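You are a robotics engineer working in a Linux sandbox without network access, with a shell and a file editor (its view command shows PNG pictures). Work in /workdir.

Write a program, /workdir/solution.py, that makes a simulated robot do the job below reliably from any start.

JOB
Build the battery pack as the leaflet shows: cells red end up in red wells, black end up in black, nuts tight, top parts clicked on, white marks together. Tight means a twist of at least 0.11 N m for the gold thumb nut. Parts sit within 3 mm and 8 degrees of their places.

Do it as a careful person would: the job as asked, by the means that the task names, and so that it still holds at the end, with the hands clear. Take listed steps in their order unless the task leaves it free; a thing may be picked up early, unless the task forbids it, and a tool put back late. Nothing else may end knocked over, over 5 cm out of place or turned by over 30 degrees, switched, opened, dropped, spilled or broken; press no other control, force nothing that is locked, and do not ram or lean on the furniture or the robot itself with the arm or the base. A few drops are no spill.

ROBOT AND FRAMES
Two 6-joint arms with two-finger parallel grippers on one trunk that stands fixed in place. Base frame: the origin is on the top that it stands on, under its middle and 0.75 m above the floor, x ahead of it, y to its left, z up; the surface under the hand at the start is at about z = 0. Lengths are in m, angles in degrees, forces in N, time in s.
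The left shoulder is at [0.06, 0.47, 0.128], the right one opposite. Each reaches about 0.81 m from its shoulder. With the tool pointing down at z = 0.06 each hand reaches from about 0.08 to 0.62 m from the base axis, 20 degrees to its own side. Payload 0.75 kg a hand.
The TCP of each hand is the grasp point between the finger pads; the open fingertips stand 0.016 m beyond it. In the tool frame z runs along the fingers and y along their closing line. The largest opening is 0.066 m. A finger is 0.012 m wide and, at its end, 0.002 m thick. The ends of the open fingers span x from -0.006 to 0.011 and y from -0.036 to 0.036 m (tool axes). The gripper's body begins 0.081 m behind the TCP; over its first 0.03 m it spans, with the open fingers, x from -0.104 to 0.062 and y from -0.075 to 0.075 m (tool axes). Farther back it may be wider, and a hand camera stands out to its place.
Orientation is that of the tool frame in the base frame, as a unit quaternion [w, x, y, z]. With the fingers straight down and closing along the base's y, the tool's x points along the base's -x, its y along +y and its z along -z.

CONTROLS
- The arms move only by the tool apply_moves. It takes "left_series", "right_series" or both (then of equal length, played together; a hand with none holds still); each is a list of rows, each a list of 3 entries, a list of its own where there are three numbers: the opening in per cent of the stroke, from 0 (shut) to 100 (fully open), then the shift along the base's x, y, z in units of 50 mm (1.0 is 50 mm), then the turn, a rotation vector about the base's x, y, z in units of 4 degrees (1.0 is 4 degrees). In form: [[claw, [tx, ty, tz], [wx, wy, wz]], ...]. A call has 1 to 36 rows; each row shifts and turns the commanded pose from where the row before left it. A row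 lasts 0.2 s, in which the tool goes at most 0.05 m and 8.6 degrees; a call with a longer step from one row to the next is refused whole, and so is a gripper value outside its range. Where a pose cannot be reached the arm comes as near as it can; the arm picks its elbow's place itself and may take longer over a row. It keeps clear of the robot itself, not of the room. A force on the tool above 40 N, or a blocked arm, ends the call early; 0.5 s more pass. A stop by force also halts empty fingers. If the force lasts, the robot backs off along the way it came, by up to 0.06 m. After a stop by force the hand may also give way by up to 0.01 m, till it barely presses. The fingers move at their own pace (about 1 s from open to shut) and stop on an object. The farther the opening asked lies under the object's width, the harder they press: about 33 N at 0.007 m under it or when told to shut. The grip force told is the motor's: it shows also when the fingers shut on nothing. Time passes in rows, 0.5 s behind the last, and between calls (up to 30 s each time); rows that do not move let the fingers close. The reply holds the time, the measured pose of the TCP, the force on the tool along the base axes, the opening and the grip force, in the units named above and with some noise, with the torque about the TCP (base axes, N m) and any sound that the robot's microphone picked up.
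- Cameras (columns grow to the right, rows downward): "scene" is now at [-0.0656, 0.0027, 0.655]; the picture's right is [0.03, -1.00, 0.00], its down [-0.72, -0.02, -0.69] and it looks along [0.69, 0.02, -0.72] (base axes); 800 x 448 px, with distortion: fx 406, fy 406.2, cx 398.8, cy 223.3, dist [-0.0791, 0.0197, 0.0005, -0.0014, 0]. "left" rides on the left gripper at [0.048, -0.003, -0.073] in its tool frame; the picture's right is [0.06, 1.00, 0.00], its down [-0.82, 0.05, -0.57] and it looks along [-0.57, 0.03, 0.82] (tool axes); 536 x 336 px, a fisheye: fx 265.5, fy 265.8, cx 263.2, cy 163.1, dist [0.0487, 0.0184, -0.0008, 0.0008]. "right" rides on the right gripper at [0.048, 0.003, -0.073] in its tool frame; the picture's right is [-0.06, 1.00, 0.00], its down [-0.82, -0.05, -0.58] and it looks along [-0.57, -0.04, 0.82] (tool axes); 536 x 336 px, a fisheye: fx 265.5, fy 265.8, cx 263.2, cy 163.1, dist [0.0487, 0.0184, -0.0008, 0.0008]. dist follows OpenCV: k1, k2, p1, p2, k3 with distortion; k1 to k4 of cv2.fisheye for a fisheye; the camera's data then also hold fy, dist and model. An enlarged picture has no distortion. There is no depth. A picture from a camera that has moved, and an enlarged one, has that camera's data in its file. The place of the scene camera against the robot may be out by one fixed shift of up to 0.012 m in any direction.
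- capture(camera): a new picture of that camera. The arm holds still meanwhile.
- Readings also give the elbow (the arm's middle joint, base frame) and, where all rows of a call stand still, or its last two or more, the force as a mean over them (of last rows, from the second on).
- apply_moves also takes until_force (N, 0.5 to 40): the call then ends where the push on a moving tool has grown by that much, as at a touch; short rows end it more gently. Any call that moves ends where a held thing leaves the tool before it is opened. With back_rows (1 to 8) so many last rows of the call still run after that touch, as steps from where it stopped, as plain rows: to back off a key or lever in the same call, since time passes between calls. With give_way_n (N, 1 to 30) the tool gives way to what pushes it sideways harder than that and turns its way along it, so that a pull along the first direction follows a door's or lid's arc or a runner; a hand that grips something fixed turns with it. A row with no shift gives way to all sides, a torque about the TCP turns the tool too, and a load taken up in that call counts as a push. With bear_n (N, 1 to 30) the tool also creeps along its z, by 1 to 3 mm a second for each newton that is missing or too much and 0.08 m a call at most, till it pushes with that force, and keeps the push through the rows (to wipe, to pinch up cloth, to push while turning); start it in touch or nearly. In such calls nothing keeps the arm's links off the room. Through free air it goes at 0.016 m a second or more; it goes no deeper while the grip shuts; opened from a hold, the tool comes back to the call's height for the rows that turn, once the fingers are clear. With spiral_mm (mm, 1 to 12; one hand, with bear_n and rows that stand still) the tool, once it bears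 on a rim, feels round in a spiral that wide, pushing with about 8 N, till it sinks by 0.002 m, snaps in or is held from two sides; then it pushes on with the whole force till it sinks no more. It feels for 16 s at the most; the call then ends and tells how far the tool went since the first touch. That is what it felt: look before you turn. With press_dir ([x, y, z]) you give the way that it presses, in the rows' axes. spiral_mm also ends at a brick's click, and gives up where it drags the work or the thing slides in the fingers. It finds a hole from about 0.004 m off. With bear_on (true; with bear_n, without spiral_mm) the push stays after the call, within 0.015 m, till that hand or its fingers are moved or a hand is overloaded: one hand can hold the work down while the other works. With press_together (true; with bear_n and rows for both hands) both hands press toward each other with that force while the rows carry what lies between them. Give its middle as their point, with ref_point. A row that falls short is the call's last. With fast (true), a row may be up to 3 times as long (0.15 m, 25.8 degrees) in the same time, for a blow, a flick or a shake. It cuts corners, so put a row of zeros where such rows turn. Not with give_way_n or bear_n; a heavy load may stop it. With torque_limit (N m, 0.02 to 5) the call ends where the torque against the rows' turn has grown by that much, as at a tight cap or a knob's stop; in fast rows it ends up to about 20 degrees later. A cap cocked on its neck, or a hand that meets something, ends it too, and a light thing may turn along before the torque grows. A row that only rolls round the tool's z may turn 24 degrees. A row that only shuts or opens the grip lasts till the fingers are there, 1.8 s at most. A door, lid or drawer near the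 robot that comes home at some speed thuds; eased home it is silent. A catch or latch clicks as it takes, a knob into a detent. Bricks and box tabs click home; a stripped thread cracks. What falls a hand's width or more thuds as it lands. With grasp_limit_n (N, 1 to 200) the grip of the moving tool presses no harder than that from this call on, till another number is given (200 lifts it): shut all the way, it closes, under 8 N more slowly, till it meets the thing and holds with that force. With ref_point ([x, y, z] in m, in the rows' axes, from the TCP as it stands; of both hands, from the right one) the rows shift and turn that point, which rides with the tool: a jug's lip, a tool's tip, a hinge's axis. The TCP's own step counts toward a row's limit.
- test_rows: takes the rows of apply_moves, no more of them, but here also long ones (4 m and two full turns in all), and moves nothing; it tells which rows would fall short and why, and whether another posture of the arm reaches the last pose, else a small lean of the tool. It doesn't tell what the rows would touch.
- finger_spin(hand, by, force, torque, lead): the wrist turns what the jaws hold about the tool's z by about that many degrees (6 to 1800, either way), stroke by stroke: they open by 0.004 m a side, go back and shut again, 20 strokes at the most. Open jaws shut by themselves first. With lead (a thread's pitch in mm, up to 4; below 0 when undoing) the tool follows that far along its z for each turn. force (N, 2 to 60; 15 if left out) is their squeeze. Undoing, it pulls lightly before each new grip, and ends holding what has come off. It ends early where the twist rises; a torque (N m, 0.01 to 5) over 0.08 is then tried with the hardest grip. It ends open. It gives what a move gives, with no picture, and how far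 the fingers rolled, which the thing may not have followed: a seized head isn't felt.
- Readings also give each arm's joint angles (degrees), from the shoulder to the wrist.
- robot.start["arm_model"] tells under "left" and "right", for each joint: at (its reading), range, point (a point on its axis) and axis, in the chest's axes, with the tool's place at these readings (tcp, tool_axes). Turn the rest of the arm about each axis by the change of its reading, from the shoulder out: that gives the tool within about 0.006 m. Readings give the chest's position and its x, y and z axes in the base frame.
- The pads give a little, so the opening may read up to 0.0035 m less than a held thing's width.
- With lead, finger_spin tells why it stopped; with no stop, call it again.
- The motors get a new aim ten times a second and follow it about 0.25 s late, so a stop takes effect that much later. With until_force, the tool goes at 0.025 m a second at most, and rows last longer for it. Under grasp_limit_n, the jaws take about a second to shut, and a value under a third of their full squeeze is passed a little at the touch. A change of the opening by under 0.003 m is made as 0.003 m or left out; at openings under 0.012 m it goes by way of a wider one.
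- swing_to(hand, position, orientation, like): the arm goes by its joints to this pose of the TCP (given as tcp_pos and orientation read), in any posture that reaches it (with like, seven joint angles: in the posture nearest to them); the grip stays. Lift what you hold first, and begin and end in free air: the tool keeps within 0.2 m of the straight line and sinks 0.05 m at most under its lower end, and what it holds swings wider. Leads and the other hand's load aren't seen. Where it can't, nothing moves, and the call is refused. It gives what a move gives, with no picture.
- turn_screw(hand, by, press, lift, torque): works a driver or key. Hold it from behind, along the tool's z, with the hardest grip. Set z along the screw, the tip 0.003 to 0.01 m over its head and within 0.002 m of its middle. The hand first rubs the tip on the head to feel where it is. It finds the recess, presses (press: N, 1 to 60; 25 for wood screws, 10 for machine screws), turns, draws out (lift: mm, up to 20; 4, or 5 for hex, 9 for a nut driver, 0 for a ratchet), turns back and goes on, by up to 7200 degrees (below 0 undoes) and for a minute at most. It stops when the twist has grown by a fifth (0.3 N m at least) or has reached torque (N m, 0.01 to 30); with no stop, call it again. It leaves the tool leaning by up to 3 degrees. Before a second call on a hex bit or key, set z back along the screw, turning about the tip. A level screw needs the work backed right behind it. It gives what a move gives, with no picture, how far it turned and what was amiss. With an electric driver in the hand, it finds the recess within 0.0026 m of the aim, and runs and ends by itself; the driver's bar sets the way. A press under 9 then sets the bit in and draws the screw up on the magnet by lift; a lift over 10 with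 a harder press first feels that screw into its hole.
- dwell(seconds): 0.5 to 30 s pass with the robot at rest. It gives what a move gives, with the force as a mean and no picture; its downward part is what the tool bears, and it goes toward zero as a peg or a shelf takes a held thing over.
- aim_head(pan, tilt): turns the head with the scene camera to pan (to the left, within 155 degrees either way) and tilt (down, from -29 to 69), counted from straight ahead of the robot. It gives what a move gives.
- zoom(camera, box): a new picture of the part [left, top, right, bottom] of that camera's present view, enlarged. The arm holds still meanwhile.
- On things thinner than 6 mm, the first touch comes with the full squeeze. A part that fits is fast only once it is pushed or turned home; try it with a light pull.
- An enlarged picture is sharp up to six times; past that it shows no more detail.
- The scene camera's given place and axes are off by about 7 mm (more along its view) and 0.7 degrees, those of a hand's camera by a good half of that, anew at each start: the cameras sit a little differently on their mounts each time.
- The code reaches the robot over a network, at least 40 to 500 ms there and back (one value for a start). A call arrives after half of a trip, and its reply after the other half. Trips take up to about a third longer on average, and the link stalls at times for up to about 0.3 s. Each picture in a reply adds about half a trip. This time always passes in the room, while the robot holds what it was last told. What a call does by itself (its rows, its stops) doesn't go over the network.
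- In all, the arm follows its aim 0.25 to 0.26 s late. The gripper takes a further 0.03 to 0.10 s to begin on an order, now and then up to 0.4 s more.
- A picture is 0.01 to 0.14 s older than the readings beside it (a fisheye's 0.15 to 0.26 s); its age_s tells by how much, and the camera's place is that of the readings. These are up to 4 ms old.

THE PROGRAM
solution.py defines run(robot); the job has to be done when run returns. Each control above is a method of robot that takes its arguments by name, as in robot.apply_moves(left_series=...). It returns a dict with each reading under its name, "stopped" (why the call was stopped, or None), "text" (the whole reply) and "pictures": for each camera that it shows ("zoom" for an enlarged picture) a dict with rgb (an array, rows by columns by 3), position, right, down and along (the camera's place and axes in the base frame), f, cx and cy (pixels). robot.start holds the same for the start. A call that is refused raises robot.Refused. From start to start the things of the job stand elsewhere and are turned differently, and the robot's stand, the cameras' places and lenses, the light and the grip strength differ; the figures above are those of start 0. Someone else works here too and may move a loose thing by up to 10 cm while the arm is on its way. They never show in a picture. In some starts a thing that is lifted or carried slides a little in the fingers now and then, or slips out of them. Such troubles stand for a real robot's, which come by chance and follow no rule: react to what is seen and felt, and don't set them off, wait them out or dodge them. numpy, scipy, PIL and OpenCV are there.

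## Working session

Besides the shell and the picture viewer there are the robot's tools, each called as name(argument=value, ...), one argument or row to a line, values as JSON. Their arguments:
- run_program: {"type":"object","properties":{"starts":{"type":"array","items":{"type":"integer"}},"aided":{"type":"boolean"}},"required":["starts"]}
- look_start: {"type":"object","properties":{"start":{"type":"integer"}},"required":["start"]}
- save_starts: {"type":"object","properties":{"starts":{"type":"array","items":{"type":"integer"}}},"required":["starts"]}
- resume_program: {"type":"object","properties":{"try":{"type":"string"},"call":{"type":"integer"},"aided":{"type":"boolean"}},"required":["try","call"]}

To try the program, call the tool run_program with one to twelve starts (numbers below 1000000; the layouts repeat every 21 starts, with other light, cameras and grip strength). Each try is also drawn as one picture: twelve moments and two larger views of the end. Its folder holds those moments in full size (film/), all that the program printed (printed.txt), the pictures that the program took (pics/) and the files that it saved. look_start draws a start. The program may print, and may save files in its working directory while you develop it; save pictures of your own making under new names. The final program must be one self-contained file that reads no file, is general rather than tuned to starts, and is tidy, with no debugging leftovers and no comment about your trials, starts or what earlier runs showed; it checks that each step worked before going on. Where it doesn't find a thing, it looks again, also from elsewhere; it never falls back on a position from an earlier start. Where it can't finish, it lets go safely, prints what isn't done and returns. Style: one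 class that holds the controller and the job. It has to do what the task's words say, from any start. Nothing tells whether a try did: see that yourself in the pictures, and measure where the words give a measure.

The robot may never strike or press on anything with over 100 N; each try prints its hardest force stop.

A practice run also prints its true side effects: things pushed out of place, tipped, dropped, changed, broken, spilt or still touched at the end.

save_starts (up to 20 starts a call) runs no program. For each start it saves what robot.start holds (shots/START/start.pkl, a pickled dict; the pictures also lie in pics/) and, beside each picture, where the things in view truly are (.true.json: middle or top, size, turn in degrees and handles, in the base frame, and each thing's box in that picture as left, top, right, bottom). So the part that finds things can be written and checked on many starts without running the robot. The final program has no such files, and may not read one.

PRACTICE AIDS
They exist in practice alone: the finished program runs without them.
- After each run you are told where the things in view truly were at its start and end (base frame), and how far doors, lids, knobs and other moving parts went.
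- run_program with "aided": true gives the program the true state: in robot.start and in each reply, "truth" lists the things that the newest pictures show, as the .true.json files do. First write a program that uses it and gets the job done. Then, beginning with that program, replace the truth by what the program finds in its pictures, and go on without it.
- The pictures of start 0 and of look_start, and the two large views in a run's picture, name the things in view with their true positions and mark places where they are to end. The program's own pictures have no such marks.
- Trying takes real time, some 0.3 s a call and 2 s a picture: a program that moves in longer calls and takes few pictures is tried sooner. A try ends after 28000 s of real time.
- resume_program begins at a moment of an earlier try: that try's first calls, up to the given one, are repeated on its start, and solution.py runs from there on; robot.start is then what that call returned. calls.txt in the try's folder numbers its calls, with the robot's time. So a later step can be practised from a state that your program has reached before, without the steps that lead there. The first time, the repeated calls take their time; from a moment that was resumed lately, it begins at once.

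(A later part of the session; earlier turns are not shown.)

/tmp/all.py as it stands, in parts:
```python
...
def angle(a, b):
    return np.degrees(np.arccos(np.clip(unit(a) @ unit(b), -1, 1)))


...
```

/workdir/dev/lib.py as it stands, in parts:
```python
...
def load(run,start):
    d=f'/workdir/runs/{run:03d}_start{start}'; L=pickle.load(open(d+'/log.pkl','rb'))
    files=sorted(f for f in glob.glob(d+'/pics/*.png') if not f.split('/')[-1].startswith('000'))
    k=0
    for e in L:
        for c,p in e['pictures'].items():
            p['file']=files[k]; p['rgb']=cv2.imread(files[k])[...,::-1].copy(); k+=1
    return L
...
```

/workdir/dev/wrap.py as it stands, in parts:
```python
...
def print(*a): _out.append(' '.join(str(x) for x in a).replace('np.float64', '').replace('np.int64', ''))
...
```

```bash
cd /workdir; cat > dev/q1.py <<'E'
exec(open('/workdir/dev/lib.py').read())
L=pickle.load(open('runs/013_start9/log.pkl','rb'))
for i in range(198,205):
    e=L[i]; p=e['post']['right']; print(i+1,[w for w in e['who'] if w not in('drive','call')][-1][:7],p['read'].round(1),'lean',round(angle(-p['T'][:3,2],Z),1),p['T'][:3,3].round(1), e.get('t'), e.get('right_opening'), e.get('right_gripper_force'), e.get('right_wrist_force'))
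print(np.array([np.r_[r[0],np.array(r[1])*50,np.array(r[2])*4] for r in L[204]['args']['right_series']]))
print(L[129]['text'][-400:])
for i in range(70,80):
    e=L[i]; p=e['post']['left']; print(i+1,[w for w in e['who'] if w not in('drive','call')][-1][:7],p['read'].round(2),'lean',round(angle(-p['T'][:3,2],Z),1),p['T'][:3,3].round(1), e['pre']['left']['aim'].round(2), e['pre']['left']['way'])
E
python3 dev/q1.py; ls runs/013_start9/film
```

```text
199 hand_vi [ 29.8  35.1  70.7  13.2  45.3 -27.5] lean 34.3 [ 555.1 -144.8   92.1] None None None None
200 nudge [ 29.8  35.2  70.6  13.2  45.5 -28.1] lean 34.2 [ 555.  -144.6   92.1] 262.6 0.033 0.1 [-4.0, -1.7, 0.1]
201 nudge [ 29.8  37.3  70.5  13.2  44.5 -28. ] lean 33.2 [ 557.  -144.7   71.9] 264.2 0.033 0.0 [-6.5, -4.4, 3.2]
202 nudge [ 29.8  37.6  70.5  13.5  44.7 -28.3] lean 32.8 [ 555.9 -144.6   68.8] 265.2 0.033 0.1 [-2.9, -2.3, 2.3]
203 nudge [ 29.8  37.6  70.3  13.5  45.5 -28.6] lean 32.3 [ 554.  -144.3   68.6] 266.2 0.033 0.1 [-13.4, -7.9, 0.3]
204 set_jaw [ 29.9  37.7  70.   13.   45.8 -28.1] lean 32.1 [ 554.3 -144.4   69.1] 267.7 0.017 32.4 [-12.3, -8.1, 0.0]
205 glide [ 29.9  35.9  67.9  12.2  49.6 -27.1] lean 32.2 [ 553.6 -144.5   96.4] 270.0 0.0 25.4 [4.6, 2.4, 1.6]
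[[ 0.    0.88 -0.14 17.34  0.46 -0.96 -0.18]
 [ 0.   -0.08 -0.24  5.69 -0.02 -0.01 -0.06]
 [ 0.   -0.08 -0.24  5.69 -0.02 -0.01 -0.06]
 [ 0.   -0.08 -0.24  5.69 -0.02 -0.01 -0.06]
 [ 0.   -0.08 -0.24  5.69 -0.02 -0.01 -0.06]
 [ 0.   -0.08 -0.24  5.69 -0.02 -0.01 -0.06]
 [ 0.    0.    0.    0.    0.    0.    0.  ]]

left joints allow a turn about the tool's z of: [210.0, -140.0]
the left tool went since the first touch: [0.0017, -0.0008, -0.0115]
chest position: [-0.0001, -0.0001, 0.1282]
chest axes: [[1.0, 0.0, 0.0001], [0.0, 1.0, 0.0], [-0.0001, 0.0, 1.0]]
head pan, tilt: [0.0, 52.0]
stopped in row 5 (left hand): it sank and bears again, or is held from two sides; the commanded pose is now the measured one
71 nudge [-48.39  38.7   58.86  12.98  69.41 -34.22] lean 17.0 [457.2  67.4  93.5] [-48.3   38.82  58.78  12.73  69.3  -34.31] [-1.  1.  1.  1. -1. -1.]
72 head_vi [-48.39  38.7   58.86  12.98  69.41 -34.22] lean 17.0 [457.2  67.4  93.5] [-48.3   38.82  58.78  12.73  69.3  -34.31] [-1.  1.  1.  1. -1. -1.]
73 hand_vi [-48.39  38.7   58.86  12.98  69.41 -34.22] lean 17.0 [457.2  67.4  93.5] [-48.3   38.82  58.78  12.73  69.3  -34.31] [-1.  1.  1.  1. -1. -1.]
74 glide [-48.35  38.76  57.44  12.45  71.47 -33.59] lean 16.2 [455.7  68.   99.7] [-48.23  37.58  57.86  12.43  70.76 -33.72] [ 1. -1. -1. -1.  1.  1.]
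75 nudge [-48.27  38.43  57.2   12.48  71.16 -33.83] lean 16.9 [457.7  67.  104.7] [-48.24  38.39  57.44  12.45  70.94 -33.78] [ 1. -1. -1. -1. -1. -1.]
76 nudge [-48.16  38.32  57.32  12.27  70.97 -33.7 ] lean 17.0 [458.1  67.2 105.2] [-48.17  38.43  57.2   12.27  71.16 -33.62] [ 1. -1. -1. -1. -1.  1.]
77 nudge [-48.11  38.14  57.23  12.25  70.9  -33.72] lean 17.3 [458.9  67.  107.6] [-48.16  38.32  57.32  12.26  71.08 -33.62] [ 1. -1. -1. -1.  1.  1.]
78 head_vi [-48.11  38.14  57.23  12.25  70.9  -33.72] lean 17.3 [458.9  67.  107.6] [-48.11  38.14  57.23  12.25  70.9  -33.72] [ 1. -1. -1. -1.  1.  1.]
79 hand_vi [-48.11  38.14  57.23  12.25  70.9  -33.72] lean 17.3 [458.9  67.  107.6] [-48.11  38.14  57.23  12.25  70.9  -33.72] [ 1. -1. -1. -1.  1.  1.]
80 nudge [-47.95  38.03  57.85  12.11  70.57 -33.87] lean 17.0 [458.6  68.6 105.2] [-48.07  38.9   57.35  12.27  70.9  -33.99] [ 1.  1. -1. -1.  1. -1.]
00_0s.png
01_12s.png
02_41s.png
03_62s.png
04_80s.png
05_100s.png
06_113s.png
07_134s.png
08_157s.png
09_198s.png
10_239s.png
11_270s.png
```

```bash
cd /workdir; ls shots; python3 - <<'E'
import json,glob
d=json.load(open(sorted(glob.glob('shots/0/**/*.true.json',recursive=True))[0])) if glob.glob('shots/0/**/*.true.json',recursive=True) else None
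print(glob.glob('shots/0/**/*',recursive=True))
print(json.dumps(d)[:1500])
E
cat dev/t2.py | head -40
```

```text
0
1
10
11
12
13
14
15
16
17
18
19
2
3
4
5
6
7
8
9
['shots/0/start.pkl', 'shots/0/pics', 'shots/0/pics/000_scene.png', 'shots/0/pics/000_left.json', 'shots/0/pics/000_left.png', 'shots/0/pics/000_scene.json', 'shots/0/pics/000_scene.true.json', 'shots/0/pics/000_right.true.json', 'shots/0/pics/000_right.png', 'shots/0/pics/000_left.true.json', 'shots/0/pics/000_right.json']
{"time_s": 0.0, "things": [{"name": "pack cell", "centre": [0.525, -0.14, 0.038], "size": [0.018, 0.018, 0.065], "yaw": 90.0, "tilt": 0, "foot_top_z": [0.005, 0.07], "box": [-33, 140, -7, 158]}, {"name": "pack cell", "centre": [0.525, -0.195, 0.038], "size": [0.018, 0.018, 0.065], "yaw": 90.0, "tilt": 0, "foot_top_z": [0.005, 0.07], "box": [-55, 138, -26, 164]}, {"name": "pack cell", "centre": [0.476, -0.297, 0.038], "size": [0.018, 0.018, 0.065], "yaw": 104.0, "tilt": 0, "foot_top_z": [0.005, 0.07], "box": [-64, 113, -62, 119]}, {"name": "pack cell", "centre": [0.386, -0.091, 0.038], "size": [0.018, 0.018, 0.065], "yaw": 46.0, "tilt": 0, "foot_top_z": [0.005, 0.07], "box": [-58, 54, -10, 88]}, {"name": "pack cell", "centre": [0.428, -0.188, 0.038], "size": [0.018, 0.018, 0.065], "yaw": 61.0, "tilt": 0, "foot_top_z": [0.005, 0.07], "box": [-64, 83, -39, 108]}, {"name": "pack cell", "centre": [0.422, -0.304, 0.038], "size": [0.018, 0.018, 0.065], "yaw": 133.0, "tilt": 0, "foot_top_z": [0.005, 0.07]}, {"name": "cell spacer frame", "centre": [0.365, -0.22, 0.022], "size": [0.177, 0.059, 0.01], "yaw": 90.0, "tilt": 0, "foot_top_z": [0.017, 0.027], "box": [-59, 42, -39, 75]}, {"name": "cell link", "centre": [0.466, 0.213, 0.016], "size": [0.025, 0.058, 0.022], "yaw": -84.0, "tilt": 0, "foot_top_z":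 [0.005, 0.027], "box": [164, 102, 190, 147]}, {"name": "cell link", "centre": [0.58, 0.068, 0.015], "size": [0.025, 0.058, 0.022], "yaw": -112.0, "tilt": 9, "foot_top_z": [-0.001, 0.031
__name__='x'
exec(open('/workdir/dev/t1.py').read())
TN={'pack cell':'cell','cell spacer frame':'spacer frame','cell link':'link','pack cover':'cover','gold thumb nut':'nut','balance module':'module','green plug-in fuse':'fuse','yellow dust cap':'cap'}
ims=[]
for s in map(int,sys.argv[1:]):
    L=load(9,s); V,scene=calibrate(L); holder=scene[0]; t=time.time()
    def floor(p):
        l=place(inverse(holder.T),p); return 5 if abs(l[0])<140 and abs(l[1])<420 else 0
    def on_bench(p):
        l=place(inverse(holder.T),p); return -170<l[0]<190 and abs(l[1])<560
    parts=[]
    for colour in (BLUE,TEAL,WHITE,ORANGE,GREEN,RED,GOLD):
        for v in V[:3]:
            tried=[]
            while True:
                kinds=[k for k,n in KIT if colour in k.colours and sum(p.kind is k for p in parts)<n]
                u=unexplained(v)
                B=[b for b in blobs(u,colour) if b.area>120 and on_bench(b.point) and in_frame(v,b.pixel,50) and all(norm(b.pixel-q)>5 for q in tried)]
                if not B or not kinds: break
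                tried.append(B[0].pixel)
                p=recognise(u,B[0],kinds,floor)
                if p.score>0.4: parts.append(p); scene.append(p)
                else: print('   rej',p.kind.name,B[0].point,round(B[0].area),round(p.score,2))
    truth=[t for t in L[3]['truth'] if t['name'] in TN]
    X0=[t for t in truth if t['name']=='cell spacer frame'][0]['centre'][0]*1000+75
    W=pose([X0,30,5])@inverse(holder.T)
    print('start',s,len(parts),len(truth),round(time.time()-t))
    for p in parts:
        m=place(W,middle(p)); c=min((t for t in truth if TN[t['name']]==p.kind.name),key=lambda t:norm(np.array(t['centre'])*1000-m))
        e=m-np.array(c['centre'])*1000
        if norm(e)>2.5 or p.score<.55 or abs(angle(p.T[:3,2],Z)-c['tilt'])>3: print('  ',p.kind.name,round(p.score,2),m,e,round(angle(p.T[:3,2],Z)),c['tilt'])
    ims+=[draw(v,parts) for v in V[1:3]]
mont(ims,'v/a.png',2)
```

```bash
cd /workdir; python3 - <<'E'
import json,glob
for s in range(20):
    T={}
    for f in glob.glob(f'shots/{s}/pics/*.true.json'):
        for t in json.load(open(f))['things']: T[(t['name'],tuple(t['centre']))]=t
    X=[t for t in T.values() if 'spacer' in t['name']]
    X=round(X[0]['centre'][0]*1000+75) if X else None
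    out=[]
    for nm,ab in (('cover','cov'),('nut','nut'),('fuse','fus'),('module','mod'),('cap','cap'),('link','lnk')):
        out.append(ab+' '+' '.join('(%d,%d,z%d,%d°%s)'%(t['centre'][0]*1000-(X or 0),t['centre'][1]*1000,t['foot_top_z'][0]*1000,t['yaw'],',t%d'%t['tilt'] if t['tilt'] else '') if ab in('cov','fus') else '(%d,%d%s)'%(t['centre'][0]*1000-(X or 0),t['centre'][1]*1000,',t%d'%t['tilt'] if t['tilt'] else '') for t in T.values() if nm in t['name']))
    print(s,X,' '.join(out))
E
```

```text
0 440 cov (-80,280,z17,90°) nut (55,-339) (-77,410) fus (82,320,z4,157°,t88) mod (-77,63) cap (79,414) lnk (26,213) (140,68,t9) (31,395)
1 540 cov (7,455,z0,-7°,t14) nut (89,-306) (47,401) fus (0,280,z5,90°) mod (-83,-29) cap (-1,370) lnk (108,163) (53,252) (57,339)
2 440 cov (-80,280,z17,90°) nut (126,-404) (30,421) fus (30,360,z4,-49°,t88) mod (80,241) cap (101,306) lnk (15,230) (-89,106) (-57,416)
3 440 cov (-80,280,z17,90°) nut (95,-343) (6,371) fus (27,324,z4,-27°,t88) mod (-93,59) cap (-14,412) lnk (-89,-35) (11,216) (87,469)
4 440 cov (-139,305,z0,-178°,t8) nut (127,-353) (-26,408) fus (-82,416,z4,-49°,t88) mod (49,168) cap (55,355) lnk (107,-22) (19,222) (75,416)
5 440 cov (-80,280,z17,90°) nut (119,-342) (90,357) fus (-17,341,z4,15°,t88) mod (115,103) cap (54,290) lnk (158,350) (-9,214) (-28,422)
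6 490 cov (-80,280,z17,90°) nut (95,-379) (21,408) fus (116,384,z4,-46°,t88) mod (90,144) cap (40,306) lnk (-105,18) (-1,235) (-39,405)
7 540 cov (-123,318,z4,-80°,t15) nut (93,-366) (35,459,t22) fus (123,360,z5,-68°,t93) mod (116,129) cap (-32,416) lnk (-105,137) (24,240) (52,325)
8 490 cov (-119,363,z9,173°,t7) nut (75,-320) (38,430) fus (16,314,z4,161°,t88) mod (-92,24) cap (26,379) lnk (-45,181) (-114,187) (62,293)
9 490 cov (-58,430,z5,-94°,t4) nut (149,-410) fus (95,430,z5,32°,t93) mod (71,199) cap (102,342) lnk (-57,195) (-74,261) (22,426)
10 440 cov (134,389,z10,-78°) nut (95,-419) (27,321) fus (-38,294,z4,41°,t88) mod (-91,138) cap (-31,419) lnk (-156,292) (75,250) (47,466)
11 540 cov (-80,280,z17,90°) nut (84,-329) (7,425) fus (-37,395,z4,14°,t88) mod (159,408) cap (7,389) lnk (-102,50) (140,143,t9) (72,333)
12 490 cov (-69,406,z7,86°,t4) nut (132,462) fus (29,391,z4,-37°,t88) mod (-107,-26) cap (17,336) lnk (-107,96) (120,160) (75,310)
13 490 cov (-80,280,z17,90°) nut (119,-333) (2,396) fus (98,412,z4,-30°,t88) mod (8,219) cap (11,337) lnk (-90,77) (106,211) (120,333)
14 440 cov (-96,289,z17,110°) nut (129,-357) (102,433) fus (98,296,z4,-47°,t88) mod (109,-29) cap (98,360) lnk (-1,178) (101,219) (13,412)
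15 440 cov (-80,280,z17,90°) nut (103,-330) (-33,440) fus (116,377,z4,-23°,t88) mod (153,-33) cap (6,394) lnk (-99,138) (53,255) (139,321,t9)
16 440 cov (66,436,z5,-121°,t3) nut (93,-339) (-2,339) fus (90,318,z4,-10°,t88) mod (0,200) cap (-72,401) lnk (75,190) (92,265) (-107,285)
17 440 cov (-105,343,z8,-17°,t9) nut (88,-317) (-58,409) fus (94,472,z-1,-11°,t88) mod (0,200) cap (46,403) lnk (140,175,t9) (140,263,t9) (105,400)
18 440 cov (-28,433,z5,-167°,t5) nut (112,-335) (-107,292) fus (-26,278,z4,-161°,t88) mod (-15,193) cap (32,356) lnk (106,59) (-95,174) (118,449,t9)
19 490 cov (32,455,z0,149°,t8) nut (100,-461) (122,282) fus (-122,307,z5,77°,t93) mod (-62,257) cap (-50,303) lnk (-97,50) (39,272) (70,334)
```

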